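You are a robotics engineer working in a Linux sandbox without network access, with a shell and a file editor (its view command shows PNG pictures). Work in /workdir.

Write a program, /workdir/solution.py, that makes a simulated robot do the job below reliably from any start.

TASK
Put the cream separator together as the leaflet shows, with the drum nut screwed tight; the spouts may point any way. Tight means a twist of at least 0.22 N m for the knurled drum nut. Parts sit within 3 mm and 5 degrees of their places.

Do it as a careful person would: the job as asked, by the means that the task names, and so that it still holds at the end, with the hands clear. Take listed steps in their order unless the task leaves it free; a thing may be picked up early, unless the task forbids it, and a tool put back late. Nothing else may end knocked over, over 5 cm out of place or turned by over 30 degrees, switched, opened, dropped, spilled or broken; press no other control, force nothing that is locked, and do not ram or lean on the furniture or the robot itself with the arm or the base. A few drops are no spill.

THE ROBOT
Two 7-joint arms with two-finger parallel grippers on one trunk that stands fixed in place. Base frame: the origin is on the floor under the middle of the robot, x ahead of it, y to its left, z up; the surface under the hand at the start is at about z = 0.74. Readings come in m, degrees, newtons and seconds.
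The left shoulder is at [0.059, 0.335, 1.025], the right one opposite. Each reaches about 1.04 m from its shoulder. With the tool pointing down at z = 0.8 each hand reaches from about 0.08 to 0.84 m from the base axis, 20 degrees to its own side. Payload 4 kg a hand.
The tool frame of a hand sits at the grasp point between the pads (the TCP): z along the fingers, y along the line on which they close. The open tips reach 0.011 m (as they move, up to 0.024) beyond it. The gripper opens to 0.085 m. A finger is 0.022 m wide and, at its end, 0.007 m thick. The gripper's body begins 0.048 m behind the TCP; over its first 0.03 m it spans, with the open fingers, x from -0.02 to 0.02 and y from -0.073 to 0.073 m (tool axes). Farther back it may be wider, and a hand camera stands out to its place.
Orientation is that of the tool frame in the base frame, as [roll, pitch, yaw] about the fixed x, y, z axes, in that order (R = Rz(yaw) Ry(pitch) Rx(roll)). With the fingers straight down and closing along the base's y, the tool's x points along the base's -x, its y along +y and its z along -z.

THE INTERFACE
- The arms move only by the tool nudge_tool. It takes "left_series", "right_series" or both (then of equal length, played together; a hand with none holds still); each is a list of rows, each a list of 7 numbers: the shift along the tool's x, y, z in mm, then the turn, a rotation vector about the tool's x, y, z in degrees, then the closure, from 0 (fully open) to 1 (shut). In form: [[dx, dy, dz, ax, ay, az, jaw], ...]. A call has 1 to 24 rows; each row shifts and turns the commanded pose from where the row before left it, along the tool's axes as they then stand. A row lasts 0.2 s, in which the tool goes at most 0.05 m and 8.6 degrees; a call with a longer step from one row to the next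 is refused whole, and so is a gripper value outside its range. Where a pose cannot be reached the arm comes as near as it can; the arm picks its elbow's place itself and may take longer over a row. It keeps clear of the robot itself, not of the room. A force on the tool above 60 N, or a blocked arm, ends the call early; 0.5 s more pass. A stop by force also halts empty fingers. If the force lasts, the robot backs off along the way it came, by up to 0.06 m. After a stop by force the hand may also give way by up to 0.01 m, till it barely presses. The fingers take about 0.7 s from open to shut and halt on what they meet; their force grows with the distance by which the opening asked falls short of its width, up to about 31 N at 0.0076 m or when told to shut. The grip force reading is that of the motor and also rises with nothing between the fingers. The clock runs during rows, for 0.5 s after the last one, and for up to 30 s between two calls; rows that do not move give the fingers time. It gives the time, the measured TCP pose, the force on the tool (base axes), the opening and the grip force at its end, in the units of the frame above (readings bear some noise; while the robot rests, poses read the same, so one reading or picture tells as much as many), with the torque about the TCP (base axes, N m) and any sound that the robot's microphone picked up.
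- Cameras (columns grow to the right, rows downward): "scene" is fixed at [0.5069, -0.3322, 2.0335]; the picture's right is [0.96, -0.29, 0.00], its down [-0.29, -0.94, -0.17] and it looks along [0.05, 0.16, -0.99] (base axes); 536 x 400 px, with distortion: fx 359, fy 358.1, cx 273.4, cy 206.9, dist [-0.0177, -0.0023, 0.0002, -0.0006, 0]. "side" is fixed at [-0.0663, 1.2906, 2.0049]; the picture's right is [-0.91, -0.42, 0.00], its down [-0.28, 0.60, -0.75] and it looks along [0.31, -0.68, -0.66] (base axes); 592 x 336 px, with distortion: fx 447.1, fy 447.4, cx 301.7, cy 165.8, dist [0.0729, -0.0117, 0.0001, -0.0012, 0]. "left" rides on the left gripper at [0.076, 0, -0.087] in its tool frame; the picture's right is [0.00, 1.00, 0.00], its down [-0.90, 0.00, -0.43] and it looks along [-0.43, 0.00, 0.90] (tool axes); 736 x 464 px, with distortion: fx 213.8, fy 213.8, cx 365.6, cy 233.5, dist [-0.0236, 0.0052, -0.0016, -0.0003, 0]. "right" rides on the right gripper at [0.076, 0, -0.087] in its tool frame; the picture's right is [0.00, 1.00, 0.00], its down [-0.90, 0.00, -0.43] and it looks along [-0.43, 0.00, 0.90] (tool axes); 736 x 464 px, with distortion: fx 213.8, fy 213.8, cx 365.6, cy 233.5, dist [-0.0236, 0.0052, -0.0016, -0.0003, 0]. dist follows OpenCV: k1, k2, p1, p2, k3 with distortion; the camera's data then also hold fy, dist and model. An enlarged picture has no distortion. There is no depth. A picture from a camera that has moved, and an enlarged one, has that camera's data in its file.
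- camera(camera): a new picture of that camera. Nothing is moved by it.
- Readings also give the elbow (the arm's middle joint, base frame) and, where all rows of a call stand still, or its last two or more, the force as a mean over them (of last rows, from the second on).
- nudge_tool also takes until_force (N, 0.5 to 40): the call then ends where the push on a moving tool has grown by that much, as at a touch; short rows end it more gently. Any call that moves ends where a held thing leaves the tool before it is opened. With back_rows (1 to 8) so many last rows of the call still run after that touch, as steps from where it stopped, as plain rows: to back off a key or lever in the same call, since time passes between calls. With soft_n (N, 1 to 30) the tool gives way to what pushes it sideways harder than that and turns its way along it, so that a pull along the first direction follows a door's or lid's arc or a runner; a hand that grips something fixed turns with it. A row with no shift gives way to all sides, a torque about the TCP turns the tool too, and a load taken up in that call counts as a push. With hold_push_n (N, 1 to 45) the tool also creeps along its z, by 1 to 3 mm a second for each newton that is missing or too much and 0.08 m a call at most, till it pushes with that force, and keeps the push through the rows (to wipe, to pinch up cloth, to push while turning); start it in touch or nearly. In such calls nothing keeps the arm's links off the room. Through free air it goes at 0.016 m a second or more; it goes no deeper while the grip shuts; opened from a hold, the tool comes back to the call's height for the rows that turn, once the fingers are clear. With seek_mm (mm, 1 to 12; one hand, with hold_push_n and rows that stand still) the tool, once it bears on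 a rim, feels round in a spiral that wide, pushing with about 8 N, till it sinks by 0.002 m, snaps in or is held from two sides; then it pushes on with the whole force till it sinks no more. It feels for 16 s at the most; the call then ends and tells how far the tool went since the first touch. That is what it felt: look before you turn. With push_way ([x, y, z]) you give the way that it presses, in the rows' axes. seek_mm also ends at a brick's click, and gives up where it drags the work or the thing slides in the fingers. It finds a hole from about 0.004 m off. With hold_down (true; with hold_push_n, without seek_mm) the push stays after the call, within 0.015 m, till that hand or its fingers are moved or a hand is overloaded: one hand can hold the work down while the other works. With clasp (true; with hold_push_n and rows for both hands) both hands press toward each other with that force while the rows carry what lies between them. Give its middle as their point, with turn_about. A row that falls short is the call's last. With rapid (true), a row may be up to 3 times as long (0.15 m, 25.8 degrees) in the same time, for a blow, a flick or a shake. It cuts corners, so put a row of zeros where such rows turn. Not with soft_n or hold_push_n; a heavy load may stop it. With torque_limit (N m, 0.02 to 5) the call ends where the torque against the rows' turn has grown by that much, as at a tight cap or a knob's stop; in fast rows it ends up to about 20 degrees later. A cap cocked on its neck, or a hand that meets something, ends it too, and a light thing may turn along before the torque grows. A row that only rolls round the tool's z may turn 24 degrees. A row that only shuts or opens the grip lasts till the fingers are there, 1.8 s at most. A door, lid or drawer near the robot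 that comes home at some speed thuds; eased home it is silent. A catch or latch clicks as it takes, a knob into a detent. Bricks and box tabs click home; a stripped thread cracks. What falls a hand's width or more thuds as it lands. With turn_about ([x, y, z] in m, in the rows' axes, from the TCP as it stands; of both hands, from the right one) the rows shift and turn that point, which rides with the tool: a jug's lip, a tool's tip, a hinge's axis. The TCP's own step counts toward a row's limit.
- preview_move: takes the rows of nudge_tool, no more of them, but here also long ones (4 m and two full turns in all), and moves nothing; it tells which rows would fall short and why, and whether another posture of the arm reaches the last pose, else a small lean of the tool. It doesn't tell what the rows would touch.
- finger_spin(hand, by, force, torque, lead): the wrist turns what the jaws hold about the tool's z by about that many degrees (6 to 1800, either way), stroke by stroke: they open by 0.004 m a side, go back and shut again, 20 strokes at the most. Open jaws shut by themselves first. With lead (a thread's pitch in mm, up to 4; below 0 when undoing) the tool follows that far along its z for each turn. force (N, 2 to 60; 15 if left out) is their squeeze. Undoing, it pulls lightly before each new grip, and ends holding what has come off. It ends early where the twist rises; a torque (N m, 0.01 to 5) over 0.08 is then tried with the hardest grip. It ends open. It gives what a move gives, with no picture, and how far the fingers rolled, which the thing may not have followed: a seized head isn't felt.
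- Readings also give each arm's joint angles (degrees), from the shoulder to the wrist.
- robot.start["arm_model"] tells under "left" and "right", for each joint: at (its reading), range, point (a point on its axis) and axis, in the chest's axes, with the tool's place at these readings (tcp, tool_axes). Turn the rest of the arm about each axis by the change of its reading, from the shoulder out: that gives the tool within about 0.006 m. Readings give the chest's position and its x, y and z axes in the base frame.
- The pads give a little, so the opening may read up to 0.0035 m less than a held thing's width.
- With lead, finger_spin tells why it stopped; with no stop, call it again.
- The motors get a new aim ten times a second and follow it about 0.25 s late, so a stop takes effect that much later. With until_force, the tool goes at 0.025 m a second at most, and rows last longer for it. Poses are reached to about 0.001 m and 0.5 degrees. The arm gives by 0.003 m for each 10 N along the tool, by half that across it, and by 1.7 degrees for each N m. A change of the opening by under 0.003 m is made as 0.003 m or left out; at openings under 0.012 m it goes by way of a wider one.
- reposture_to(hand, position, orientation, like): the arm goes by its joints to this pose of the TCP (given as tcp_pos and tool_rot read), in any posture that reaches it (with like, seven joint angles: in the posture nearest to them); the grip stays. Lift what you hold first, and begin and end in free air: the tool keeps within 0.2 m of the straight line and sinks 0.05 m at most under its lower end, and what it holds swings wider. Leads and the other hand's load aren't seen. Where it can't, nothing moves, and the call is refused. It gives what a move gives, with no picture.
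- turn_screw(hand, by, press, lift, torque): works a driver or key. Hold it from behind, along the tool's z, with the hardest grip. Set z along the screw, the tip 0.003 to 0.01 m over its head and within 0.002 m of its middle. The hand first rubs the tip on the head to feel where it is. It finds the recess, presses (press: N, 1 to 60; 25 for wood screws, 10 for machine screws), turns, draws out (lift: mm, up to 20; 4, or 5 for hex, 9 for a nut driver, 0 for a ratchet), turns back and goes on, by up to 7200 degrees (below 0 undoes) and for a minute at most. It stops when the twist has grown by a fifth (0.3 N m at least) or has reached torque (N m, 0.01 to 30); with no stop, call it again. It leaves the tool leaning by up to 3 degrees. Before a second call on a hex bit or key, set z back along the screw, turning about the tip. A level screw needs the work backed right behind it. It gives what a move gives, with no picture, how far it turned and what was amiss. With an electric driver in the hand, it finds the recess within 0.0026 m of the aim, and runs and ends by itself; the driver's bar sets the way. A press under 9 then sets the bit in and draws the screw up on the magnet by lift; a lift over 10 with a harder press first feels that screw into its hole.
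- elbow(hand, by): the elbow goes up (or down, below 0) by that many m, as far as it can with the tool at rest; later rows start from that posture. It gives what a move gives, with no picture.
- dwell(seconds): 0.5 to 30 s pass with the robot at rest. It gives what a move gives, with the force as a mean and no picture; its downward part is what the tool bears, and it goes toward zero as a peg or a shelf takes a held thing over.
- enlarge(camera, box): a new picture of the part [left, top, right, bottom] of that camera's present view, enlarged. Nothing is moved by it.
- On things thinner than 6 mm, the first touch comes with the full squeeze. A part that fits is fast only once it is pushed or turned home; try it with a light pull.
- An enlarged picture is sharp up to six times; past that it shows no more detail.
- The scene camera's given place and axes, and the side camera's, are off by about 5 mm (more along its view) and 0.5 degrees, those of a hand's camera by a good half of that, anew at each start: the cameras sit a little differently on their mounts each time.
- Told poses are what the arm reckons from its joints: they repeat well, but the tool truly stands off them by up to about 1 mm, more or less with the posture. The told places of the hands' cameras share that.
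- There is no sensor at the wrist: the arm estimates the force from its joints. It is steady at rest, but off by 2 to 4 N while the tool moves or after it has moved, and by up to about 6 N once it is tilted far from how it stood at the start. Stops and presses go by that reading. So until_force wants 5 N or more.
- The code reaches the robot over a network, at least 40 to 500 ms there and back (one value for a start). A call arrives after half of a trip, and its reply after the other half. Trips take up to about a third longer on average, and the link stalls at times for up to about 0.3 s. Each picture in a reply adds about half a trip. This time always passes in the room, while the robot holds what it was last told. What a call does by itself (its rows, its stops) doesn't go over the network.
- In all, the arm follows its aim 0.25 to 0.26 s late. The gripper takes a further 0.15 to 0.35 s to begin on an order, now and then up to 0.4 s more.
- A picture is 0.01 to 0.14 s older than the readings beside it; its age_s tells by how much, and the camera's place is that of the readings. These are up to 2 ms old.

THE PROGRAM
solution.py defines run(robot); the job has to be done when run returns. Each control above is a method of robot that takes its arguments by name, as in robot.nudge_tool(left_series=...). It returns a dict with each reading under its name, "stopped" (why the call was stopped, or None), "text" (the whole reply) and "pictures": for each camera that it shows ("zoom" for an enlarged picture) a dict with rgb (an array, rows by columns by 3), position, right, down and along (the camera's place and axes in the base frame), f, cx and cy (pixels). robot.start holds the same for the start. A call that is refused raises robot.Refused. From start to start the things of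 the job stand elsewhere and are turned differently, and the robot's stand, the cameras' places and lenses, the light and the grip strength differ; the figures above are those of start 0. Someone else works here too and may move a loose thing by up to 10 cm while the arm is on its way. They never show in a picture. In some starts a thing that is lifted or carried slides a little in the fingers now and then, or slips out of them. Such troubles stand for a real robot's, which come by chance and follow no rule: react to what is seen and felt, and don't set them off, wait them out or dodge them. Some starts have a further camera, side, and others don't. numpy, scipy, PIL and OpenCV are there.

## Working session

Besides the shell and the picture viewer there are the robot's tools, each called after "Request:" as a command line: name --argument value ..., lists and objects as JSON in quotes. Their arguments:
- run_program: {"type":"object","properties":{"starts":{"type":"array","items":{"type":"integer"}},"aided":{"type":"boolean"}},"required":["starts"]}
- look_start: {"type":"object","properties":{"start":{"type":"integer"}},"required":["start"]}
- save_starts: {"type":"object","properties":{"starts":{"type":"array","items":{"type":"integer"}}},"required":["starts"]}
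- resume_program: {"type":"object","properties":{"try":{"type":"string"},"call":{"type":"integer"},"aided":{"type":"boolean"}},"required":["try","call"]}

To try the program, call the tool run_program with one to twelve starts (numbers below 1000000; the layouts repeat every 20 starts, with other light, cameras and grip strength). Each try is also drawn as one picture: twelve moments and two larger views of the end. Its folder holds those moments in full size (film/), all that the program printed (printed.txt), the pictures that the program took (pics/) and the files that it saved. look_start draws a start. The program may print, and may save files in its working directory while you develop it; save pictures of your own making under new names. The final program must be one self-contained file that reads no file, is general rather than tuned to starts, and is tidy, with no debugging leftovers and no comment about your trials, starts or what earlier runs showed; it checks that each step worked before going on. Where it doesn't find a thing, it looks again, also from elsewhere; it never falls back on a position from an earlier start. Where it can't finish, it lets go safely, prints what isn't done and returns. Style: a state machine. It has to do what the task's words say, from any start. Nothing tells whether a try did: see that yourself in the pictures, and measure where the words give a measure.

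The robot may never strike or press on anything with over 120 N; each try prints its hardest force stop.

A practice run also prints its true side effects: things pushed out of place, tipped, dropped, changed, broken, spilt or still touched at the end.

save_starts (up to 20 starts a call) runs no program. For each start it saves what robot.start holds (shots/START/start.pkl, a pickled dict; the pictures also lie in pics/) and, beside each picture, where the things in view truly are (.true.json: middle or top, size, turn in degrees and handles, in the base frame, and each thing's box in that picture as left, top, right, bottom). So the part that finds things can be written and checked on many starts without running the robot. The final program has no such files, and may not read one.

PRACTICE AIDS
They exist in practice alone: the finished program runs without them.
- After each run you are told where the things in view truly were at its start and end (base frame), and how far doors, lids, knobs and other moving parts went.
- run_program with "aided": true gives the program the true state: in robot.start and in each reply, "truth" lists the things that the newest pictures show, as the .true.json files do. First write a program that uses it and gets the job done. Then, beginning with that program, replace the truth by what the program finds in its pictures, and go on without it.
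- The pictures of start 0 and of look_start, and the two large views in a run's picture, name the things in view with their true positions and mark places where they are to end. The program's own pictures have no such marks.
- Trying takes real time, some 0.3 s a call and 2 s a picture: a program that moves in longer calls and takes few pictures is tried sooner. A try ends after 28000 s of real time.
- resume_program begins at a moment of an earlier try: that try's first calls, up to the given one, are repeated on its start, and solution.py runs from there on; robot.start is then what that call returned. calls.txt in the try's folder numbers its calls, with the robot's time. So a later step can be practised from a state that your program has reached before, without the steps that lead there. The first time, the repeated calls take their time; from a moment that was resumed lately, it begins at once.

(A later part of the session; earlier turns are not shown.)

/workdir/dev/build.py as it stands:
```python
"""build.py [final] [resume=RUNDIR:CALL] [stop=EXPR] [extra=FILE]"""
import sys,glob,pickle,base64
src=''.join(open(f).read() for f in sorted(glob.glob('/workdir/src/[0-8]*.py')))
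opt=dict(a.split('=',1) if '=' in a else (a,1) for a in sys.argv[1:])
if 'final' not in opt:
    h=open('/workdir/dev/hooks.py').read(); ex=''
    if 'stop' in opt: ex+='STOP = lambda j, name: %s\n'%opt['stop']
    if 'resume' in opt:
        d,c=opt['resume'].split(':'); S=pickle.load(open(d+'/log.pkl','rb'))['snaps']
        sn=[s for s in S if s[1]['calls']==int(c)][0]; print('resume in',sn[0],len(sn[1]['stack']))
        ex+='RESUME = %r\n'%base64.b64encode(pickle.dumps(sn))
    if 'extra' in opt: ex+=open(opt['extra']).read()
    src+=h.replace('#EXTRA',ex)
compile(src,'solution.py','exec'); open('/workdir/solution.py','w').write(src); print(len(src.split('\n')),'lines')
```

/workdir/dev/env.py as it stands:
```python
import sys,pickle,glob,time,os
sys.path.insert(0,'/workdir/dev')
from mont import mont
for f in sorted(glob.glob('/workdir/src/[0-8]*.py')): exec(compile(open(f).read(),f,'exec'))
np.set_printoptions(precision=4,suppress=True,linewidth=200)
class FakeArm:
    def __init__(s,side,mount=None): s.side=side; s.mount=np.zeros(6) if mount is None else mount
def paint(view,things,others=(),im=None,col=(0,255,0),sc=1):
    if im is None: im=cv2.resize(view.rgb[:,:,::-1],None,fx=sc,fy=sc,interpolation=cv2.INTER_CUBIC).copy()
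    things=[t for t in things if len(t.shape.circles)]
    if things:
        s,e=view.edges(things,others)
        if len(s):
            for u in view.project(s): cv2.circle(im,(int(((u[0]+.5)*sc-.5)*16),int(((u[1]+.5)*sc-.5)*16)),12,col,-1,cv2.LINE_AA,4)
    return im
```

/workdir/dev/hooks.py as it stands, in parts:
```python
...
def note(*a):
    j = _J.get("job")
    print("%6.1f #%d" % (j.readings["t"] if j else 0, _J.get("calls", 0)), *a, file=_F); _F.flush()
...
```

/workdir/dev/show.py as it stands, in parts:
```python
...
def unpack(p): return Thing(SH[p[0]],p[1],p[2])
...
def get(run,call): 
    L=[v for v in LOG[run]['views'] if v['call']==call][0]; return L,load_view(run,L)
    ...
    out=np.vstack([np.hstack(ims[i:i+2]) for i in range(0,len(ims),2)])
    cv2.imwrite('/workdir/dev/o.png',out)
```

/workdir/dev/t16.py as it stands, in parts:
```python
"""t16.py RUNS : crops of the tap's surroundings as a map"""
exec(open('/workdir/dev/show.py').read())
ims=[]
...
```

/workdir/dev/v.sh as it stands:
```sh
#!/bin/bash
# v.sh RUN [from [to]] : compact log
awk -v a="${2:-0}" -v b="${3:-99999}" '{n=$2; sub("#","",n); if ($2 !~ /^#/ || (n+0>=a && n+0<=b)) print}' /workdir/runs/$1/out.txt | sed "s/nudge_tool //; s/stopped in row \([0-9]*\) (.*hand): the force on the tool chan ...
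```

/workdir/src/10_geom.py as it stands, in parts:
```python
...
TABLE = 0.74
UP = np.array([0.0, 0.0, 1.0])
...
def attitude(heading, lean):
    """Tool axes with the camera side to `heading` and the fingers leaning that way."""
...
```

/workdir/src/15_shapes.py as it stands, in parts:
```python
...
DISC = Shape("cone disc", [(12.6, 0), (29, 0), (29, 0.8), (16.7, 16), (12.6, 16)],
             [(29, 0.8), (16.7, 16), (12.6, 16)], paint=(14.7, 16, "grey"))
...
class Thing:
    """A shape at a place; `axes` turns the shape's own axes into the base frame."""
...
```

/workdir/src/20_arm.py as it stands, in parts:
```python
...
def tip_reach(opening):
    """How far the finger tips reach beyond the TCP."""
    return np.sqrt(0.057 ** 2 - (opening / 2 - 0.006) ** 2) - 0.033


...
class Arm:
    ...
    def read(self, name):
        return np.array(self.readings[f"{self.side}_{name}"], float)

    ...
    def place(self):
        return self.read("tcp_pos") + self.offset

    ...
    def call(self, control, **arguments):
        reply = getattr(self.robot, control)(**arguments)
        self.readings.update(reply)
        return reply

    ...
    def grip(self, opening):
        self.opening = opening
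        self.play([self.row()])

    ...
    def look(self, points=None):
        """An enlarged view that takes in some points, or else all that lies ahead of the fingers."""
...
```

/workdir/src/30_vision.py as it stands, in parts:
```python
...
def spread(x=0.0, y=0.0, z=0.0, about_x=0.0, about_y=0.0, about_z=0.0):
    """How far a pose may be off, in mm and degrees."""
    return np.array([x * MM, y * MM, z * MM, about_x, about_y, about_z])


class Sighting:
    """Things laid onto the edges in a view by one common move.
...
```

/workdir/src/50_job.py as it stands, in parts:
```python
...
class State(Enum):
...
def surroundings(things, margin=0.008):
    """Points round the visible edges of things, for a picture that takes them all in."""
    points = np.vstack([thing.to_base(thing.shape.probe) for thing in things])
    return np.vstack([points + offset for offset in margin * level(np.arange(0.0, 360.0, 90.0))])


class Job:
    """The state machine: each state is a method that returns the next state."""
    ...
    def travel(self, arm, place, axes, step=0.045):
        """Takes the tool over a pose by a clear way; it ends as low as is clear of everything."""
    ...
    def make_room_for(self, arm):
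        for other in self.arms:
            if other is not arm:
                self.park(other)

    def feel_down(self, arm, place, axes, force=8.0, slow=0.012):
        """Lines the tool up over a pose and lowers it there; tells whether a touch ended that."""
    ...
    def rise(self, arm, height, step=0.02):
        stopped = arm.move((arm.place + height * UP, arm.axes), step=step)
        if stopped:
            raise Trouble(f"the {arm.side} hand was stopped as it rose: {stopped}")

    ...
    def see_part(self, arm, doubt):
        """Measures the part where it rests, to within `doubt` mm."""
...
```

```bash
cd /workdir; for r in 60:62:68 62:217:236 66:214:222 67:29:36 67:114:133; do IFS=: read s a b <<< $r; echo "--- $s"; dev/v.sh 023_start$s $a $b | grep -v "^motor\|motor base \[" | cut -c1-250; done; grep -h "held thing" runs/023_start60/out.txt | head -1 | sed 's/.*stopped in/stopped in/'
```

```text
--- 60
 130.6 #62 . r n=5 U8 p=[511.9 77.5 786.1] f=[0.2 -0.5 -0.7] w=43.1 j=[31 58 -23 67 22 60 -26] 
 130.6 #63 see distributor 1 sup 0.94 n 101 [0.28 0.35 -0.1 0. 0. 0.]
 131.4 #64 . r n=1 p=[512.4 77.1 787.2] f=[0.3 -1. -0.8] w=43.1 j=[31 57 -23 67 23 59 -26] 
 133.3 #65 . r n=1 p=[512.5 77.1 787.] f=[0.2 -1. -1.3] w=23.5 j=[31 57 -23 67 23 59 -26] 
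 133.3 #65 == CARRY 2 
 134.6 #66 . r n=4 p=[512.7 76.8 798.9] f=[-1.2 0. -3.9] w=23.5 j=[31 56 -23 67 22 61 -26] 
 136.9 #67 . r n=20 p=[547.8 10.9 902.9] f=[-0.9 1. -1.8] w=0.0 j=[22 46 -26 68 21 67 -18] stopped in row 9 (right hand): the held thing left the tool; the commanded pose is now the measured one 
 136.9 #67 == RECOVER 2 
 136.9 #67 TROUBLE the right arm was stopped on its way: stopped in row 9 (right hand): the held thing left the tool; the commanded pose is now the measured one
 136.9 #68 see distributor 1 sup 0.10 n 4 [-5.61 -0.44 -4.14 0.8 -6.71 0.04]
 136.9 #68 see distributor 1 sup 0.28 n 8 [-14.11 0.16 -7.81 -5.93 -17.23 -1.32]
 136.9 #68 see distributor 1 sup 0.32 n 10 [-0.33 -1.93 3.86 -7.08 -50.61 -4.27]
--- 62
 450.5 #217 see drum nut 1 sup 0.84 n 51 [-1.28 0.05 -0.31 0. 0. 0.]
 453.3 #218 . r n=5 U8 p=[335.4 -90.5 767.4] f=[1.2 2. 0.6] w=51.6 j=[30 40 -12 112 8 38 -26] 
 453.3 #219 see drum nut 1 sup 0.82 n 50 [-0.38 -0.07 -0.16 0. 0. 0.]
 455.5 #220 . r n=1 p=[335.6 -90.4 767.6] f=[0.9 2. 0.8] w=33.5 j=[29 40 -12 112 8 38 -26] 
 455.5 #220 == CARRY 13 
 457.7 #221 . r n=4 p=[335.5 -90.3 779.4] f=[1.4 2.2 0.7] w=33.5 j=[29 39 -13 112 7 40 -26] 
 460.8 #222 . r n=17 p=[500.6 -117.6 944.8] f=[-0.2 0.7 2.3] w=23.2 j=[17 36 -13 77 6 76 -11] stopped in row 12 (right hand): the held thing left the tool; the commanded pose is now the measured one ['heard: thud']
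 460.8 #222 == RECOVER 13 
 460.8 #222 TROUBLE the right arm was stopped on its way: stopped in row 12 (right hand): the held thing left the tool; the commanded pose is now the measured one
 460.8 #223 see drum nut 1 sup 0.26 n 10 [2.91 -0.27 6.08 -2.99 8.87 0.81]
 460.8 #223 see drum nut 1 sup 0.17 n 7 [2.7 0.15 5.37 -11.04 13.1 2.29]
 460.8 #223 see drum nut 1 sup 0.31 n 11 [1.7 0.02 1.27 -14.37 44.3 8.13]
 463.0 #224 . r n=1 p=[500.4 -117.2 945.2] f=[1.4 2.1 0.8] w=44.0 j=[17 36 -13 77 6 76 -11] 
 464.5 #225 . r n=4 p=[500.2 -117.2 975.2] f=[0.4 0.7 0.3] w=44.0 j=[17 34 -13 74 5 80 -11] 
 464.5 #225 == SEARCH 13 
 466.9 #226 . r n=7 p=[422.8 -119.4 983.9] f=[0.7 1.6 0.2] w=44.0 j=[22 19 -10 96 4 66 -34] 
 466.9 #227 missing [] mounts [array([-3.15, 2.27, 2.24, -0.12, -0.2 , -0.07]), array([-0.61, 1.73, -5.55, -0.13, -0.14, 0.11])] walls (np.float64(0.9790010026655477), np.float64(-0.595131373146345)) cpu 0.5
 466.9 #227 == CHOOSE 13 
 466.9 #227 == TAKE 13 drum nut at [406.54 -73.61 740.] right cost 0.20 lean 0 take 20 put 20
 470.6 #228 . r n=9 p=[408.3 -73.7 795.4] f=[2.7 2.2 -0.5] w=52.1 j=[28 38 -11 108 12 36 -27] 
 470.6 #229 see drum nut 1 sup 0.51 n 31 [0.23 -0.35 -0.1 0. 0. 0.]
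 470.6 #229 == RECOVER 13 
 470.6 #229 TROUBLE the drum nut is not where it was
 471.9 #230 . r n=1 p=[408.2 -74. 795.5] f=[1.8 1.8 0.3] w=52.1 j=[28 37 -11 108 12 36 -27] 
 473.4 #231 . r n=4 p=[408.6 -74.1 825.8] f=[1.4 1.9 -0.5] w=52.1 j=[28 34 -12 107 11 40 -26] 
 473.4 #231 == SEARCH 13 
 476.6 #232 . r n=11 p=[381.1 -144.3 991.9] f=[-0.3 2.6 0.2] w=52.1 j=[6 14 -29 103 8 65 32] 
 476.6 #233 missing [] mounts [array([-3.15, 2.27, 2.24, -0.12, -0.2 , -0.07]), array([-0.61, 1.73, -5.55, -0.13, -0.14, 0.11])] walls (np.float64(0.9790010026655477), np.float64(-0.595131373146345)) cpu 0.5
 476.6 #233 == CHOOSE 13 
 476.6 #233 == TAKE 13 drum nut at [406.43 -74.3 740.] right cost 0.20 lean 0 take 20 put 20
 480.2 #234 . r n=11 p=[407.3 -74.2 795.6] f=[1.1 2.8 0.3] w=52.1 j=[29 37 -11 108 11 36 -26] 
 480.2 #235 see drum nut 1 sup 0.52 n 32 [0.49 0.57 -0.08 0. 0. 0.]
 480.2 #235 == RECOVER 13 
 480.2 #235 TROUBLE the drum nut is not where it was
--- 66
 401.6 #214 see drum hood 1 sup 0.83 n 76 [0.27 -0.93 -0.36 0. 0. 0.]
 405.3 #215 . r n=6 U8 p=[425.9 -204.4 779.1] f=[-0.9 1.7 0.2] w=85.2 j=[48 39 31 118 -17 30 -78] 
 405.3 #216 see drum hood 1 sup 0.96 n 72 [0.03 -0.17 -0.2 0. 0. 0.]
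 407.3 #217 . r n=1 p=[426.1 -204.1 779.5] f=[-0.8 1.3 0.] w=74.8 j=[48 39 31 118 -18 29 -78] 
 407.3 #217 == CARRY 12 
 408.7 #218 . r n=4 p=[426. -204.4 791.9] f=[-0.5 1.3 -1.5] w=74.8 j=[49 37 32 118 -17 31 -79] 
 411.3 #219 . r n=22 p=[504.3 -199. 832.9] f=[0.8 2.1 8.2] w=0.0 j=[39 39 26 98 -8 49 -58] stopped in row 8 (right hand): the held thing left the tool; the commanded pose is now the measured one 
 411.3 #219 == RECOVER 12 
 411.3 #219 TROUBLE the right arm was stopped on its way: stopped in row 8 (right hand): the held thing left the tool; the commanded pose is now the measured one
 411.3 #220 see drum hood 1 sup 0.14 n 6 [6.33 -0.76 1.17 -2.77 -3.07 -0.9]
 411.3 #220 see drum hood 1 sup 0.29 n 11 [3.47 0.97 9.33 4.13 -4.23 -2.79]
 411.3 #220 see drum hood 1 sup 0.00 n 0 [5.3 -0.08 3.71 -3.58 -9.91 -0.83]
 413.6 #221 . r n=1 p=[504.2 -199. 833.] f=[0.2 0. 0.2] w=84.8 j=[40 39 26 98 -8 49 -58] 
 415.0 #222 . r n=4 p=[502.4 -200.6 858.9] f=[0.2 -0.4 -1.5] w=84.8 j=[40 37 27 97 -7 53 -59] 
 415.0 #222 == SEARCH 12 
--- 67
 89.9 #29 see drum base 1 sup 1.00 n 113 [-0.09 -0. 0.78 0. 0. 0.]
 90.8 #30 . r n=1 p=[419.8 -20. 810.7] f=[1.8 0.1 -0.1] w=39.9 j=[25 42 -24 98 23 46 -40] 
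 92.2 #31 . r n=1 p=[419.8 -20. 810.6] f=[1.8 0.3 0.1] w=15.9 j=[25 42 -24 98 23 46 -40] 
 92.2 #31 == CARRY 1 
 93.6 #32 . r n=4 p=[420.2 -20.2 822.2] f=[0.7 0.6 -2.3] w=15.9 j=[25 41 -25 97 22 47 -40] 
 95.5 #33 . r n=15 p=[468. -60.7 900.6] f=[0.7 0.9 -0.7] w=0.0 j=[15 32 -27 95 19 52 -31] stopped in row 7 (right hand): the held thing left the tool; the commanded pose is now the measured one 
 95.5 #33 == RECOVER 1 
 95.5 #33 TROUBLE the right arm was stopped on its way: stopped in row 7 (right hand): the held thing left the tool; the commanded pose is now the measured one
 95.5 #34 see drum base 1 sup 0.19 n 11 [-5.65 -0.18 -1.3 -0.42 -4.16 -0.03]
 95.5 #34 see drum base 1 sup 0.34 n 20 [-10.55 0.44 -2.9 -6.68 11. 0.72]
 95.5 #34 see drum base 1 sup 0.41 n 24 [-18.28 0.1 18.51 22.82 6.23 -1.72]
 97.1 #35 . r n=1 p=[468.2 -60.7 900.8] f=[0.2 0.9 -0.8] w=26.1 j=[15 32 -27 95 19 52 -31] 
 98.5 #36 . r n=4 p=[467.7 -61.4 931.5] f=[1.3 1.4 -1.] w=26.1 j=[15 30 -28 93 17 57 -29] 
 98.5 #36 == SEARCH 1 
--- 67
 229.7 #114 see cone disc 1 sup 0.92 n 112 [-0.06 0.11 -0.44 0. 0. 0.]
 232.3 #115 . l n=4 U8 p=[532.8 201.7 776.3] f=[0.4 1.3 0.3] w=73.2 j=[4 42 -8 103 -7 31 66] 
 232.3 #116 see cone disc 1 sup 0.89 n 109 [-0.13 -0.48 -0.32 0. 0. 0.]
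 234.3 #117 . l n=1 p=[532.8 201.7 776.7] f=[0.5 1.2 0.4] w=57.6 j=[4 42 -8 103 -7 31 66] 
 234.3 #117 == CARRY 6 
 235.7 #118 . l n=4 p=[533. 201.7 788.9] f=[0.1 1.6 -1.4] w=57.6 j=[4 41 -8 102 -6 32 65] 
 239.3 #119 . l n=22 p=[445.3 -42.2 859.2] f=[-0.2 -0.2 -1.4] w=3.6 j=[39 45 -3 75 -4 66 31] stopped in row 15 (left hand): the held thing left the tool; the commanded pose is now the measured one 
 239.3 #119 == RECOVER 6 
 239.3 #119 TROUBLE the left arm was stopped on its way: stopped in row 15 (left hand): the held thing left the tool; the commanded pose is now the measured one
 239.3 #120 see cone disc 1 sup 0.14 n 4 [-6.67 -0.02 -2.51 0.32 2.33 -0.01]
 239.3 #120 see cone disc 1 sup 0.14 n 12 [16.9 0.11 8.59 -1.64 -16.12 -0.36]
 239.3 #120 see cone disc 1 sup 0.19 n 16 [9.75 0.7 39.52 -32.05 -0.07 -5.54]
 241.3 #121 . l n=1 p=[445.2 -42.1 859.1] f=[-0.1 -0.2 -1.4] w=66.9 j=[39 45 -3 75 -4 66 31] 
 242.7 #122 . l n=4 p=[445.3 -42. 889.6] f=[0.9 -0.8 -1.2] w=66.9 j=[39 43 -3 73 -4 70 30] 
 242.7 #122 == SEARCH 6 
 246.1 #123 . l n=12 p=[367.6 -42.1 983.5] f=[1. 0.6 -2.3] w=66.9 j=[60 26 15 84 -7 70 -44] 
 246.1 #124 missing [] mounts [array([1.69, 3.28, -3.62, 0.06, -0.19, 0.27]), array([1.61, -3.14, 1.86, -0.17, -0.04, 0.17])] walls (np.float64(0.9604526779599574), np.float64(-0.7894249482033093)) cpu 1.5
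 246.1 #124 == CHOOSE 6 
 246.1 #124 == TAKE 6 cone disc at [429.35 -36.51 751.5] right cost 1.96 lean 0 take 25 put 25
 252.2 #125 . l n=20 p=[332.5 501.3 1131.2] f=[0.9 0.7 -1.8] w=66.9 j=[14 0 48 91 0 89 3] 
 257.9 #126 . r n=20 p=[428. -37.1 799.1] f=[1.3 0.9 -0.4] w=72.9 j=[20 44 -29 100 28 44 -38] 
 257.9 #127 see cone disc 1 sup 0.20 n 25 [7.23 5.25 -0.18 0. 0. 0.]
 257.9 #127 == RECOVER 6 
 257.9 #127 TROUBLE the cone disc is not where it was
 259.7 #128 . r n=1 p=[428.6 -35.8 799.1] f=[0.9 1. -0.4] w=72.9 j=[20 44 -29 99 28 44 -38] 
 261.1 #129 . r n=4 p=[428.3 -35.8 829.5] f=[1.7 2.4 -1.] w=72.9 j=[19 41 -30 98 26 48 -36] 
 261.1 #129 == SEARCH 6 
 264.0 #130 . r n=10 p=[401.8 -108.6 1003.7] f=[0.6 1.8 -2.] w=72.9 j=[-4 24 -53 95 20 71 17] 
 264.0 #131 missing [] mounts [array([1.69, 3.28, -3.62, 0.06, -0.19, 0.27]), array([1.61, -3.14, 1.86, -0.17, -0.04, 0.17])] walls (np.float64(0.9604526779599574), np.float64(-0.7894249482033093)) cpu 1.6
 264.0 #131 == CHOOSE 6 
 264.0 #131 == TAKE 6 cone disc at [430.57 -36.17 751.5] right cost 1.56 lean 0 take 25 put 25
 268.4 #132 . r n=11 p=[428. -35. 795.5] f=[1.3 1.2 -0.1] w=72.9 j=[21 44 -28 99 28 44 -37] 
 268.4 #133 see cone disc 1 sup 0.21 n 26 [6.38 4.61 -0.34 0. 0. 0.]
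 268.4 #133 == RECOVER 6 
 268.4 #133 TROUBLE the cone disc is not where it was
stopped in row 9 (right hand): the held thing left the tool; the commanded pose is now the measured one 
```

```bash
cd /workdir && python3 dev/show.py runs/023_start60 71r 73r >/dev/null 2>&1 || grep -n "#7[0-9]" runs/023_start60/out.txt | head; cp dev/o.png dev/o1.png; python3 dev/show.py runs/023_start62 229r 233r; cp dev/o.png dev/o2.png; python3 dev/show.py runs/023_start67 127r 131r; python3 -c "
import cv2,numpy as np
cv2.imwrite('dev/o.png',np.vstack([cv2.imread(f'dev/{n}.png') for n in ('o1','o2','o')]))"
```

```text
81: 139.6 #70     . nudge_tool r n=4  p=[547.6  11.3 933.6] f=[ 0.3  0.5 -2.8] tq=[-0.08 -0.05  0.11] w=32.8 j=[ 22  45 -27  65  20  71 -17]  
82: 139.6 #70 == SEARCH 2 
83: 141.9 #71     . nudge_tool r n=7  p=[473.4  11.7 983.3] f=[ 1.3  0.  -1.9] tq=[-0.04  0.23  0.19] w=32.8 j=[ 28  35 -21  71  12  76 -48]  
84: 145.2 #73     . nudge_tool r n=10  p=[524.2 -59.3 983.3] f=[-2.  -0.2 -1.6] tq=[-0.01 -0.25  0.13] w=32.8 j=[ 11  39 -38  70  23  78  23]  
85: 151.2 #75     . nudge_tool r n=24  p=[518.3  34.3 982.5] f=[ 0.5  0.8 -0.9] tq=[-0.17 -0.07  0.17] w=32.8 j=[ 33  43 -13  56   9  83 -68]  
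86: 153.9 #76     . nudge_tool r n=11  p=[522.7  84.9 981.9] f=[-0.7 -0.3 -0.2] tq=[-0.09 -0.2   0.18] w=32.8 j=[  40   47   -4   46    3   87 -113]  
87: 158.5 #78     . nudge_tool r n=17  p=[472.7  40.1 982.9] f=[ 0.1  1.6 -2.2] tq=[-0.23 -0.06  0.14] w=32.8 j=[ 31  38 -21  67  13  77 -51]  Traceback (most recent call last):
  File "<string>", line 3, in <module>
    cv2.imwrite('dev/o.png',np.vstack([cv2.imread(f'dev/{n}.png') for n in ('o1','o2','o')]))
                            ~~~~~~~~~^^^^^^^^^^^^^^^^^^^^^^^^^^^^^^^^^^^^^^^^^^^^^^^^^^^^^^^
    return _nx.concatenate(arrs, 0, dtype=dtype, casting=casting)
           ~~~~~~~~~~~~~~~^^^^^^^^^^^^^^^^^^^^^^^^^^^^^^^^^^^^^^^
ValueError: all the input array dimensions except for the concatenation axis must match exactly, but along dimension 1, the array at index 0 has size 1040 and the array at index 1 has size 1472
```

```bash
cd /workdir && cat > dev/show2.py <<'E'
"""show2.py RUN:call[r] ... : pictures of several runs, scaled"""
exec(open('/workdir/dev/show.py').read())
ims=[]; sc=float(os.environ.get('SC',0.75)); cols=int(os.environ.get('COLS',3))
for a in sys.argv[1:]:
    run,c=a.split(':'); run=glob.glob('/workdir/runs/'+run.replace('_','_start'))[0]; raw=c.endswith('r'); L,v=get(run,int(c.rstrip('r'))); im=paint(v,[])
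    if not raw:
        for k,s in enumerate(L['seen']): paint(v,[unpack(p) for p in s['after']],[unpack(p) for p in s['others']],im,[(0,255,0),(0,0,255),(255,0,255),(0,255,255)][k%4])
    im=cv2.resize(im,(int(736*sc),int(464*sc)),interpolation=cv2.INTER_AREA); cv2.putText(im,a,(5,20),0,0.6,(0,0,255),2); ims.append(im)
while len(ims)>cols and len(ims)%cols: ims.append(ims[0]*0)
cv2.imwrite('/workdir/dev/o.png',np.vstack([np.hstack(ims[i:i+cols]) for i in range(0,len(ims),cols)]))
E
SC=0.7 python3 dev/show2.py 023_60:72r 023_62:229r 023_67:127r 023_64:414 023_65:399 023_63:189
```

```text
(no output)
```

View /workdir/dev/o.png

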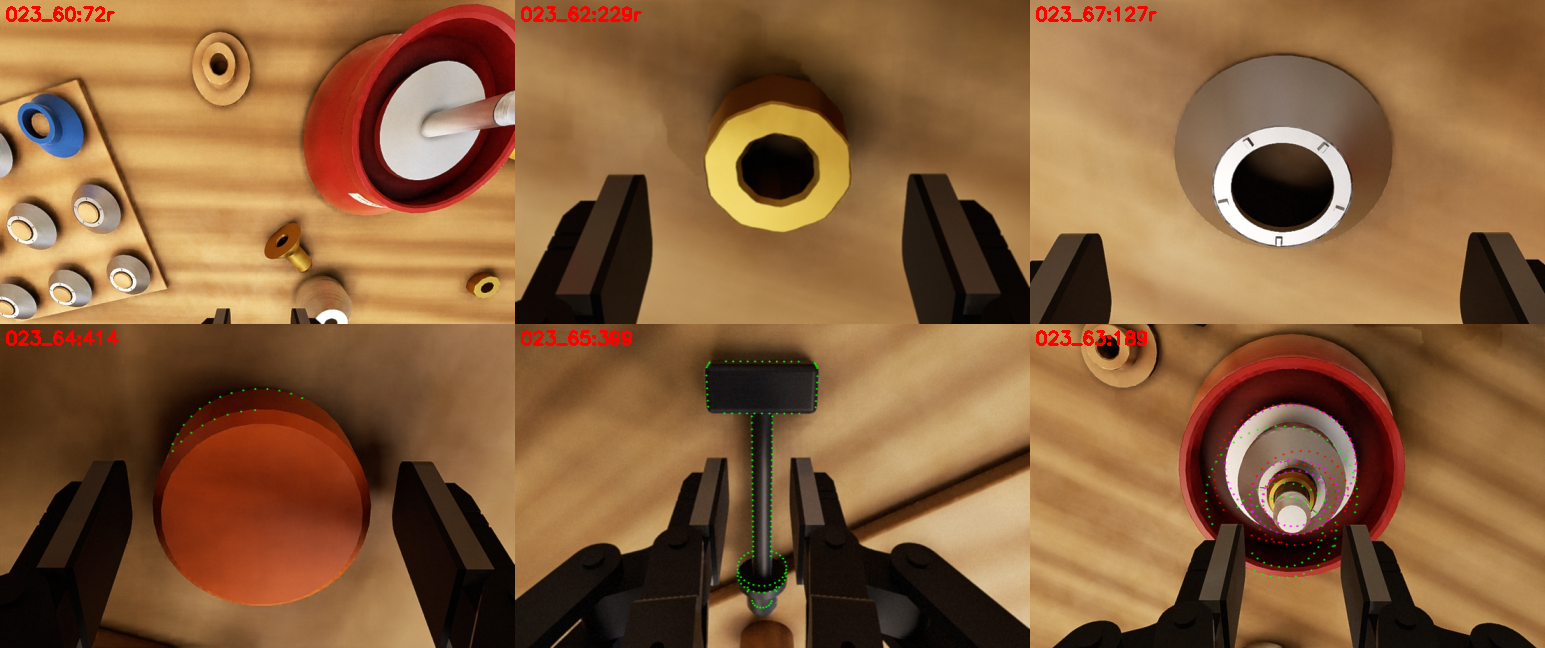

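```bash
cd /workdir && for r in 63:183:190 64:374:380 64:412:414 65:397:400 65:421:423 61:31:48; do IFS=: read s a b <<< $r; echo "--- $s"; dev/v.sh 023_start$s $a $b | grep -v "^motor\|motor base \[" | cut -c1-200; done
```

```text
--- 63
 402.3 #183 see parting cone 1 sup 0.78 n 90 [1.48 -0.36 0.29 0. 0. 0.]
 405.2 #184 . r n=4 U8 p=[606. 117.6 800.9] f=[-1.5 1. 0.8] w=52.4 j=[33 62 -20 53 24 59 -27] 
 405.2 #185 see parting cone 1 sup 0.84 n 90 [0.11 0.26 0.28 0. 0. 0.]
 407.4 #186 . r n=1 p=[606. 117.8 801.7] f=[-1.5 1.1 1.] w=32.3 j=[33 62 -20 53 24 59 -27] 
 407.4 #186 == CARRY 11 
 409.1 #187 . r n=4 p=[605.6 117.2 814.3] f=[-1.2 0.5 -0.7] w=32.3 j=[33 61 -20 52 23 60 -27] 
 414.1 #188 . r n=20 p=[610.8 -206.1 975.3] f=[-1.3 -0.2 -1.] w=32.3 j=[-6 34 -29 78 16 62 1] 
 414.1 #188 == FIT 11 
 414.1 #189 see parting cone 1 sup 0.18 n 16 [7.04 -3.69 8.5 1.97 4.86 0.23]
 414.1 #189 see parting cone 1 sup 0.29 n 31 [13.29 1.34 18.97 8.88 3.37 1.33]
 414.1 #189 see parting cone 1 sup 0.42 n 46 [5.04 0.3 35.57 3.39 13.75 0.27]
 414.1 #189 == RECOVER 11 
 414.1 #189 TROUBLE the parting cone is not seen in the fingers
 414.1 #190 see parting cone 1 sup 0.17 n 15 [9.8 -1.28 5.24 3.19 -0.12 0.53]
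 414.1 #190 see parting cone 1 sup 0.35 n 37 [11.31 1.97 21.89 9.16 6.53 1.11]
 414.1 #190 see parting cone 1 sup 0.36 n 40 [5.32 0. 35.05 2.57 14.18 0.3]
--- 64
 713.9 #374 see drum nut 14 sup 0.85 n 133 [-0.06 -0.13 -0.1 0. 0. 0.]
 713.9 #374 see skim spout 1 sup 0.94 n 190 [-0. 0.33 -0.28 -0.09 0.53 0.]
 713.9 #374 check skim spout: [-0. 0.33 -0.28] tilt 0.4 support 0.94
 713.9 #374 == CHOOSE 15 
 713.9 #374 == TAKE 15 cream spout at [780.96 -396.21 740.] right cost 0.14 lean 0 take 40 put 40
 718.2 #375 . r n=11 p=[742.7 -347.9 812.] f=[-2.2 0.5 1.2] w=12.8 j=[-4 65 -7 41 7 75 39] 
 718.2 #376 see cream spout 1 sup 0.07 n 12 [2.98 12.58 0.05 0. 0. 0.]
 718.2 #376 == RECOVER 15 
 718.2 #376 TROUBLE the cream spout is not where it was
 720.2 #377 . r n=1 p=[741.9 -346.9 810.7] f=[-1.1 0.2 -0.8] w=12.8 j=[-4 65 -7 41 7 74 39] 
 721.6 #378 . r n=4 p=[742.1 -347.2 841.2] f=[-0.7 0.1 -0.3] w=12.8 j=[-4 63 -7 39 6 78 39] 
 721.6 #378 == SEARCH 15 
 724.4 #379 . r n=9 p=[704.3 -395.3 998.8] f=[-2. 1.6 -0.6] w=12.8 j=[-6 52 0 33 0 94 6] 
 724.4 #380 missing [] mounts [array([-1.84, -0.17, 2.66, 0.23, 0. , -0.08]), array([-1.1 , -1.68, 1.1 , -0.35, -0.07, -0.23])] walls (np.float64(1.0001830280324566), np.float64(-0.8027137875446817)) 
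 724.4 #380 == CHOOSE 15 
 724.4 #380 == TAKE 15 cream spout at [770.49 -481.7 740.] right cost 0.15 lean 0 take 35 put 30
--- 64
 780.7 #412 see float 1 sup 0.94 n 68 [0.01 -0.25 1.01 0. 0. 0.]
 787.5 #413 . r n=9 U8 p=[507.9 -111.6 766.3] f=[-1.2 0.6 -0.5] w=68.4 j=[41 47 15 94 -2 42 -99] 
 787.5 #414 see float 1 sup 0.95 n 21 [0.16 0.72 -0.03 0. 0. 0.]
 787.5 #414 == RECOVER 17 
 787.5 #414 TROUBLE the float is not where it was
--- 65
 781.4 #397 . r n=14 p=[329.6 -499.4 1130.2] f=[-1. 0.7 0.8] w=62.0 j=[-12 0 21 91 0 89 3] 
 787.2 #398 . l n=18 p=[571.2 155.8 797.2] f=[-2.1 0.5 -3.5] w=22.3 j=[20 46 2 85 -2 48 22] 
 787.2 #399 see tap 1 sup 0.57 n 86 [1.33 0.02 0.18 0. 0. -0.42]
 787.2 #399 == RECOVER 18 
 787.2 #399 TROUBLE the tap is not where it was
 789.2 #400 . l n=1 p=[570.4 154.6 797.] f=[-1.5 0.7 -3.3] w=22.3 j=[20 46 2 86 -2 48 22] 
--- 65
 829.7 #421 . r n=14 p=[330.9 -500.4 1130.9] f=[1.3 -0.5 -0.4] w=14.9 j=[-5 0 28 91 0 89 3] 
 834.2 #422 . l n=18 p=[572.3 154.2 796.9] f=[0. 1.5 1.6] w=22.3 j=[23 46 8 85 -8 49 27] 
 834.2 #423 see tap 1 sup 0.59 n 89 [-0.48 0.34 0.13 0. 0. -0.06]
 834.2 #423 == RECOVER 19 
 834.2 #423 TROUBLE the tap is not where it was
--- 61
 99.1 #31 . r n=4 p=[418.1 114.7 822.1] f=[1.4 2.3 -3.2] w=16.0 j=[40 50 -21 76 19 58 -29] 
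 102.2 #32 . r n=12 p=[529.4 -50. 937.8] f=[0.2 2.3 -1.6] w=16.0 j=[18 40 -24 73 16 71 -7] 
 102.2 #32 == FIT 1 
 102.2 #33 see drum base 1 sup 0.99 n 75 [-0.14 0.17 -0.77 -0.07 -0.04 0.03]
 102.2 #33 see motor base 1 sup 0.19 n 23 [-7.96 -7.32 -0.32 0. 0. 0.]
 102.2 #33 == RECOVER 1 
 102.2 #33 TROUBLE the separator is not where it was
 102.2 #34 see drum base 1 sup 0.99 n 73 [0.04 0.02 -0.08 -0.01 -0.02 -0.]
 104.5 #35 . r n=4 p=[528.8 -49.5 967.8] f=[0.9 2.9 -2.] w=16.0 j=[18 38 -24 70 15 75 -7] 
 104.5 #35 == SEARCH 1 
 108.7 #36 . r n=16 p=[328.5 -499.8 1131.] f=[0.5 1.4 -2.8] w=16.0 j=[-29 0 4 91 0 89 2] 
 114.2 #37 . l n=20 p=[449.2 -48.4 1041.1] f=[-0.1 -0.6 -2.2] w=85.2 j=[42 33 -3 62 1 85 -45] 
 114.2 #38 missing [] mounts [array([-1.38, -0.15, -1.34, -0.23, -0.02, 0.14]), array([-2.71, -0.4 , 0.72, -0.12, 0.21, 0.3])] walls (np.float64(0.9814839427321673), np.float64(-0.6579032130047712)) c
 114.2 #38 == CARRY 1 
 116.5 #39 . r n=4 p=[328.5 -500.2 1143.4] f=[1.1 2.4 -1.9] w=16.0 j=[-29 0 4 88 0 91 2] 
 121.5 #40 . r n=24 p=[412.1 -173.4 949.] f=[-5.9 -17.9 2.4] w=16.0 j=[3 22 -25 100 7 64 -4] 
 122.4 #41 . r n=2 p=[413.1 -172.8 949.4] f=[-6.3 -17.8 2.4] w=16.0 j=[3 22 -25 100 7 64 -4] 
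 123.4 #42 . r n=5 p=[413.1 -172.8 949.4] f=[-6.3 -17.7 2.5] w=16.0 j=[3 22 -25 100 7 64 -4] 
 123.4 #42 == RECOVER 1 
 123.4 #42 TROUBLE the right arm fell short
 123.4 #43 see drum base 1 sup 0.92 n 68 [-0.08 -0.01 0.05 -0.08 0.06 0.08]
 125.2 #44 . r n=4 p=[410.8 -173.5 966.1] f=[-7.9 -20.4 -10.3] w=16.0 j=[4 22 -25 97 6 69 -4] 
 125.2 #44 == CARRY 1 
 128.2 #45 . r n=4 p=[413. -171.7 977.9] f=[-3.2 -18.8 -9.8] w=16.0 j=[-18 34 -63 94 25 77 -24] 
 129.3 #46 . r n=8 p=[413. -170.8 977.2] f=[-3.8 -20.8 -9.1] w=16.0 j=[-18 34 -63 94 25 77 -24] 
 130.3 #47 . elbow r n=0 {'by': 0.2} p=[413.1 -170.8 977.3] f=[-3.8 -20.8 -9.2] w=16.0 j=[-18 34 -63 94 25 77 -24] 
 131.3 #48 . r n=5 p=[413.1 -170.7 977.3] f=[-3.8 -20.8 -9.1] w=16.0 j=[-18 34 -63 94 25 77 -24] 
 131.3 #48 == RECOVER 1 
 131.3 #48 TROUBLE the right arm fell short
```

```bash
cd /workdir && for s in 62 63 64 65 66 68 69 70 71; do echo -n "$s: "; grep -A12 "== TAKE 11" runs/023_start$s/out.txt | grep -B1 -m1 "== CARRY" | head -1 | sed 's/.*p=/p=/' | cut -c1-100 | tr '\n' ' '; grep -m1 "== TAKE 11" runs/023_start$s/out.txt | sed 's/.*cost/cost/'; done; sed -n '184,188p' runs/023_start63/calls.txt | cut -c1-300
cat > dev/x_pinch.py <<'E'
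def _x(self):
    disc=min((t for t in self.loose if t.shape is DISC),key=lambda t:t.place[2]); disc.place[2]=TABLE
    arm=self.arms[0]; self.part=disc; self.make_room_for(arm)
    arm.opening=0.066; axes=attitude(-30,0)
    top=lambda w: disc.place+(tip_reach(w))*UP
    self.travel(arm,top(0.066)+0.03*UP,axes); self.see_part(arm,4); self.see_part(arm,2)
    for gap,force,close in ((0.062,6,0.0),(0.062,6,0.055),(0.062,10,0.0)):
        arm.grip(0.066)
        self.feel_down(arm,top(0.066)+0.004*UP,axes,slow=0.0); self.see_part(arm,2)
        arm.grip(gap)
        self.feel_down(arm,top(gap)-0.006*UP,axes,force)
        arm.grip(close); note("force",arm.read("grasp_force")); arm.look(surroundings([disc]))
        self.rise(arm,0.012,step=0.002); note("force",arm.read("grasp_force"))
        held=Thing(DISC,arm.place-tip_reach(0.058)*UP); v=arm.look(surroundings([disc])); Sighting(v,[held],[],spread(2,2,5,3,3))
        if arm.width>0.05:
            self.rise(arm,0.03,step=0.02); self.rise(arm,-0.03,step=0.02); v=arm.look(surroundings([disc])); Sighting(v,[held],[],spread(2,2,5,3,3))
            self.rise(arm,-0.009,step=0.003)
        arm.grip(0.066); self.rise(arm,0.02); self.see_part(arm,3)
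    return State.END
Job.choose=_x
E
python3 dev/build.py resume=runs/023_start67:124 extra=dev/x_pinch.py
```

```text
62: p=[672.9 213.5 802.2] f=[ 0.7 -0.4  0.2] tq=[ 0.25  0.13 -0.07] w=33.5 j=[ 21  51  21  78 -27  46  3 cost 0.97 lean 10 take -25 put -40
63: p=[606.  117.8 801.7] f=[-1.5  1.1  1. ] tq=[-0.1  -0.09  0.02] w=32.3 j=[ 33  62 -20  53  24  59 -2 cost 0.63 lean 10 take 25 put 25
64: p=[693.9  -8.6 802.2] f=[-1.1 -0.7  1. ] tq=[0.13 0.02 0.05] w=33.2 j=[ 26  61  -4  52   6  57 -16]  cost 0.62 lean 10 take 15 put 15
65: p=[451.6  55.2 801.8] f=[-0.7 -1.8  1.8] tq=[ 0.15  0.02 -0.2 ] w=33.2 j=[ 39  48  -9  82   9  51 -2 cost 0.45 lean 0 take 25 put 25
66: p=[520.5 195.9 802.1] f=[-0.8  0.7  1.8] tq=[-0.07 -0.01  0.06] w=32.4 j=[ 52  59   6  56  -2  55 -1 cost 0.64 lean 10 take 35 put 35
68: p=[498.4 154.9 801.6] f=[-2.5 -0.4 -0.4] tq=[ 0.   -0.33 -0.01] w=34.0 j=[ 46  60  -6  53   6  67 -1 cost 0.42 lean 0 take 35 put 35
69: p=[514.3 142.5 801.9] f=[ 0.4 -1.1  1.8] tq=[0.09 0.18 0.08] w=33.6 j=[ 39  62 -18  52  17  68 -24]  cost 0.43 lean 0 take 30 put 30
70: p=[656.4 100.4 803.4] f=[1.5 0.1 2. ] tq=[-0.11  0.31 -0.15] w=33.2 j=[42 58 10 61 -6 42 -9]   cost 0.84 lean 20 take 25 put 20
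71: p=[550.8 181.8 801.6] f=[ 1.5  0.2 -0.2] tq=[-0.1   0.17  0.02] w=32.9 j=[ 16  39   3 101 -13  32  4 cost 0.75 lean 10 take -45 put -45
184 405.2 s nudge_tool
185 405.6 s enlarge
186 407.4 s nudge_tool
187 409.1 s nudge_tool
188 414.1 s nudge_tool
resume in CHOOSE 6
1759 lines
```

Request:
resume_program --try "023_start67" --call 124

```text
start 67: the program ran to its end; ended at 294 s after 43 calls; force stops 0; side effects: none; picture: runs/024_start67/film.png
truly, at the start (base frame, m): separator motor base middle [0.503, -0.212, 0.796], turned 175.0 degrees; drum base middle [0.419, -0.02, 0.787], turned -99.0 degrees; brass distributor middle [0.321, -0.163, 0.768], turned -146.0 degrees; cone disc middle [0.465, 0.303, 0.771], turned -101.0 degrees; cone disc middle [0.448, 0.216, 0.771], turned -101.0 degrees; cone disc middle [0.431, 0.13, 0.771], turned -101.0 degrees; cone disc middle [0.551, 0.286, 0.771], turned -101.0 degrees; cone disc middle [0.534, 0.2, 0.771], turned -101.0 degrees; cone disc middle [0.518, 0.113, 0.771], turned -101.0 degrees; cone disc middle [0.637, 0.27, 0.771], turned -101.0 degrees; cone disc middle [0.621, 0.183, 0.771], turned -101.0 degrees; blue parting cone middle [0.604, 0.097, 0.776], turned -101.0 degrees; drum hood middle [0.322, -0.29, 0.774], turned -78.0 degrees; white skim spout middle [0.354, -0.505, 0.756], turned 37.0 degrees; yellow cream spout middle [0.575, -0.418, 0.756], turned 94.0 degrees; float chamber middle [0.556, -0.602, 0.774], turned -88.0 degrees
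truly, at the end (base frame, m): separator motor base middle [0.503, -0.212, 0.796], turned 175.0 degrees; drum base middle [0.503, -0.212, 0.876], turned -96.0 degrees; brass distributor middle [0.503, -0.211, 0.869], turned -146.0 degrees; cone disc middle [0.465, 0.303, 0.771], turned -101.0 degrees; cone disc middle [0.448, 0.216, 0.771], turned -101.0 degrees; cone disc middle [0.504, -0.211, 0.856], turned -99.0 degrees; cone disc middle [0.551, 0.286, 0.771], turned -101.0 degrees; cone disc middle [0.432, -0.039, 0.749], turned -165.0 degrees; cone disc middle [0.504, -0.21, 0.852], turned -105.0 degrees; cone disc middle [0.637, 0.27, 0.771], turned -101.0 degrees; cone disc middle [0.504, -0.212, 0.86], turned -110.0 degrees; blue parting cone middle [0.604, 0.097, 0.776], turned -101.0 degrees; drum hood middle [0.322, -0.29, 0.774], turned -78.0 degrees; white skim spout middle [0.354, -0.505, 0.756], turned 37.0 degrees; yellow cream spout middle [0.575, -0.418, 0.756], turned 94.0 degrees; float chamber middle [0.556, -0.602, 0.774], turned -88.0 degrees
stack 6
```

```bash
cd /workdir && dev/v.sh 024_start67 | cut -c1-150
```

```text
 246.1 #124 == CHOOSE 6 
 248.8 #125 . l n=10 p=[428.9 -35.4 786.7] f=[0.6 0.8 -0.2] w=66.9 j=[48 46 6 90 -6 46 -10] 
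 248.8 #126 see cone disc 1 sup 0.92 n 112 [0.19 0.45 -0.56 0. 0. 0.]
 248.8 #127 see cone disc 1 sup 0.88 n 107 [0.05 -0. -0.56 0. 0. 0.]
 250.1 #128 . l n=1 p=[428.6 -35.4 787.2] f=[0.6 0.8 -0.3] w=66.9 j=[48 45 6 90 -6 45 -10] 
 252.0 #129 . l n=4 U8 p=[429.5 -36.1 760.8] f=[0.7 1.1 -0.4] w=66.9 j=[48 48 5 91 -6 41 -10] 
 252.0 #130 see cone disc 1 sup 0.90 n 104 [-0. 0.16 -0.56 0. 0. 0.]
 253.4 #131 . l n=1 p=[429.6 -36.1 761.] f=[0.7 1.1 -0.6] w=62.1 j=[48 48 5 91 -6 41 -10] 
 255.2 #132 . l n=6 {'until_force': 6} p=[428.7 -35.8 758.8] f=[-0.1 0.5 0.6] w=62.1 j=[48 48 5 91 -6 41 -9] TOUCH6
 257.2 #133 . l n=1 p=[431.4 -37.3 768.4] f=[-0.2 3.2 15.8] w=44.7 j=[48 47 5 91 -6 42 -10] 
 257.2 #133 force 25.2
 259.4 #135 . l n=7 p=[431.6 -37.2 776.5] f=[2.3 0.4 7.9] w=34.5 j=[48 46 5 91 -6 42 -10] 
 259.4 #135 force 30.7
 259.4 #136 see cone disc 1 sup 0.93 n 87 [-1.24 0.23 -17.82 0.03 0.1 0.]
 262.5 #137 . l n=1 p=[433.2 -37.9 780.2] f=[0.9 -0.7 0.4] w=66.3 j=[48 46 5 91 -6 43 -10] 
 263.4 #138 . l n=2 p=[429.1 -36. 790.9] f=[0.5 -0.1 -1.7] w=66.3 j=[48 45 6 90 -6 45 -10] 
 263.4 #139 see cone disc 1 sup 0.91 n 111 [2. -1.69 -0.24 0. 0. 0.]
 264.5 #140 . l n=1 p=[429. -35.9 790.5] f=[0.5 -0.2 -1.7] w=66.3 j=[48 45 6 90 -6 45 -10] 
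 266.5 #141 . l n=4 U8 p=[430.7 -37.4 761.2] f=[0.8 0.6 -0.1] w=66.3 j=[48 48 5 90 -6 42 -10] 
 266.5 #142 see cone disc 1 sup 0.91 n 105 [-0.03 -0. -0.6 0. 0. 0.]
 267.9 #143 . l n=1 p=[430.7 -37.3 761.2] f=[0.8 0.4 -0.4] w=62.4 j=[48 48 5 90 -6 42 -10] 
 269.7 #144 . l n=6 {'until_force': 6} p=[431.2 -37.2 758.5] f=[0.7 -0.4 1.] w=62.4 j=[48 48 5 90 -6 42 -10] TOUCH6
 271.6 #145 . l n=1 p=[431.5 -37.5 760.3] f=[1.6 -1. 2.9] w=55.2 j=[48 48 5 90 -6 42 -10] 
 271.6 #145 force 0.5
 273.7 #147 . l n=7 p=[431.2 -37.2 770.2] f=[0.6 0.3 -1.5] w=55.2 j=[48 47 5 90 -6 43 -10] 
 273.7 #147 force 0.0
 273.7 #148 see cone disc 1 sup 0.87 n 101 [-0.13 0.2 -11.09 0.1 0.2 0.]
 274.9 #149 . l n=2 p=[431.3 -37.3 800.8] f=[0.3 -0.3 -1.] w=55.2 j=[48 44 5 89 -5 47 -10] 
 275.9 #150 . l n=2 p=[431.5 -37.5 769.7] f=[-0.1 0. 0.] w=55.2 j=[48 47 5 90 -5 43 -10] 
 275.9 #151 see cone disc 1 sup 0.87 n 99 [-0.23 0.22 -11.12 0.01 0.31 0.]
 277.5 #152 . l n=4 p=[430.9 -37.3 760.9] f=[1.2 -0.1 0.8] w=55.2 j=[47 48 5 90 -6 42 -10] 
 278.7 #153 . l n=1 p=[430.9 -37.3 761.1] f=[1.5 -0.1 0.7] w=66.0 j=[47 48 5 90 -6 42 -10] 
 279.6 #154 . l n=2 p=[430.7 -36.7 781.1] f=[1.3 -0.5 -0.5] w=66.0 j=[48 46 5 90 -5 44 -10] 
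 279.6 #155 see cone disc 1 sup 0.93 n 113 [0.02 0.13 -0.31 0. 0. 0.]
 280.7 #156 . l n=1 p=[430.9 -36.9 781.2] f=[1.3 -0.5 -0.5] w=66.0 j=[48 46 5 90 -5 44 -10] 
 282.4 #157 . l n=3 U8 p=[431. -37.1 761.1] f=[1.9 -0.2 -0.6] w=66.0 j=[47 48 5 91 -6 42 -10] 
 282.4 #158 see cone disc 1 sup 0.89 n 102 [0.23 0.06 -0.46 0. 0. 0.]
 283.9 #159 . l n=1 p=[431. -37.1 761.2] f=[1.8 -0.3 -0.6] w=62.1 j=[47 48 5 91 -6 42 -10] 
 285.9 #160 . l n=6 U p=[431. -37.2 758.6] f=[1.6 0.4 1.] w=62.4 j=[47 48 5 91 -5 41 -10] TOUCH6
 287.7 #161 . l n=1 p=[432.7 -38.6 767.8] f=[-0.7 1.9 16.1] w=45.9 j=[47 47 5 90 -5 42 -10] 
 287.7 #161 force 28.0
 289.9 #163 . l n=7 p=[432.9 -39. 776.8] f=[0.4 0.2 8.3] w=34.5 j=[48 47 5 90 -5 43 -11] 
 289.9 #163 force 29.8
 289.9 #164 see cone disc 1 sup 0.94 n 89 [-1.06 0.41 -18.05 0.1 0.17 0.]
 292.9 #165 . l n=1 p=[434.1 -39.4 780.6] f=[1. -0.1 -0.9] w=66.0 j=[48 46 5 89 -5 44 -11] 
 293.9 #166 . l n=2 p=[431.2 -37.1 790.] f=[0.5 0.2 -1.4] w=66.0 j=[48 45 5 90 -5 45 -11] 
 293.9 #167 see cone disc 1 sup 0.89 n 109 [0.83 -2.3 -0.42 0. 0. 0.]
```

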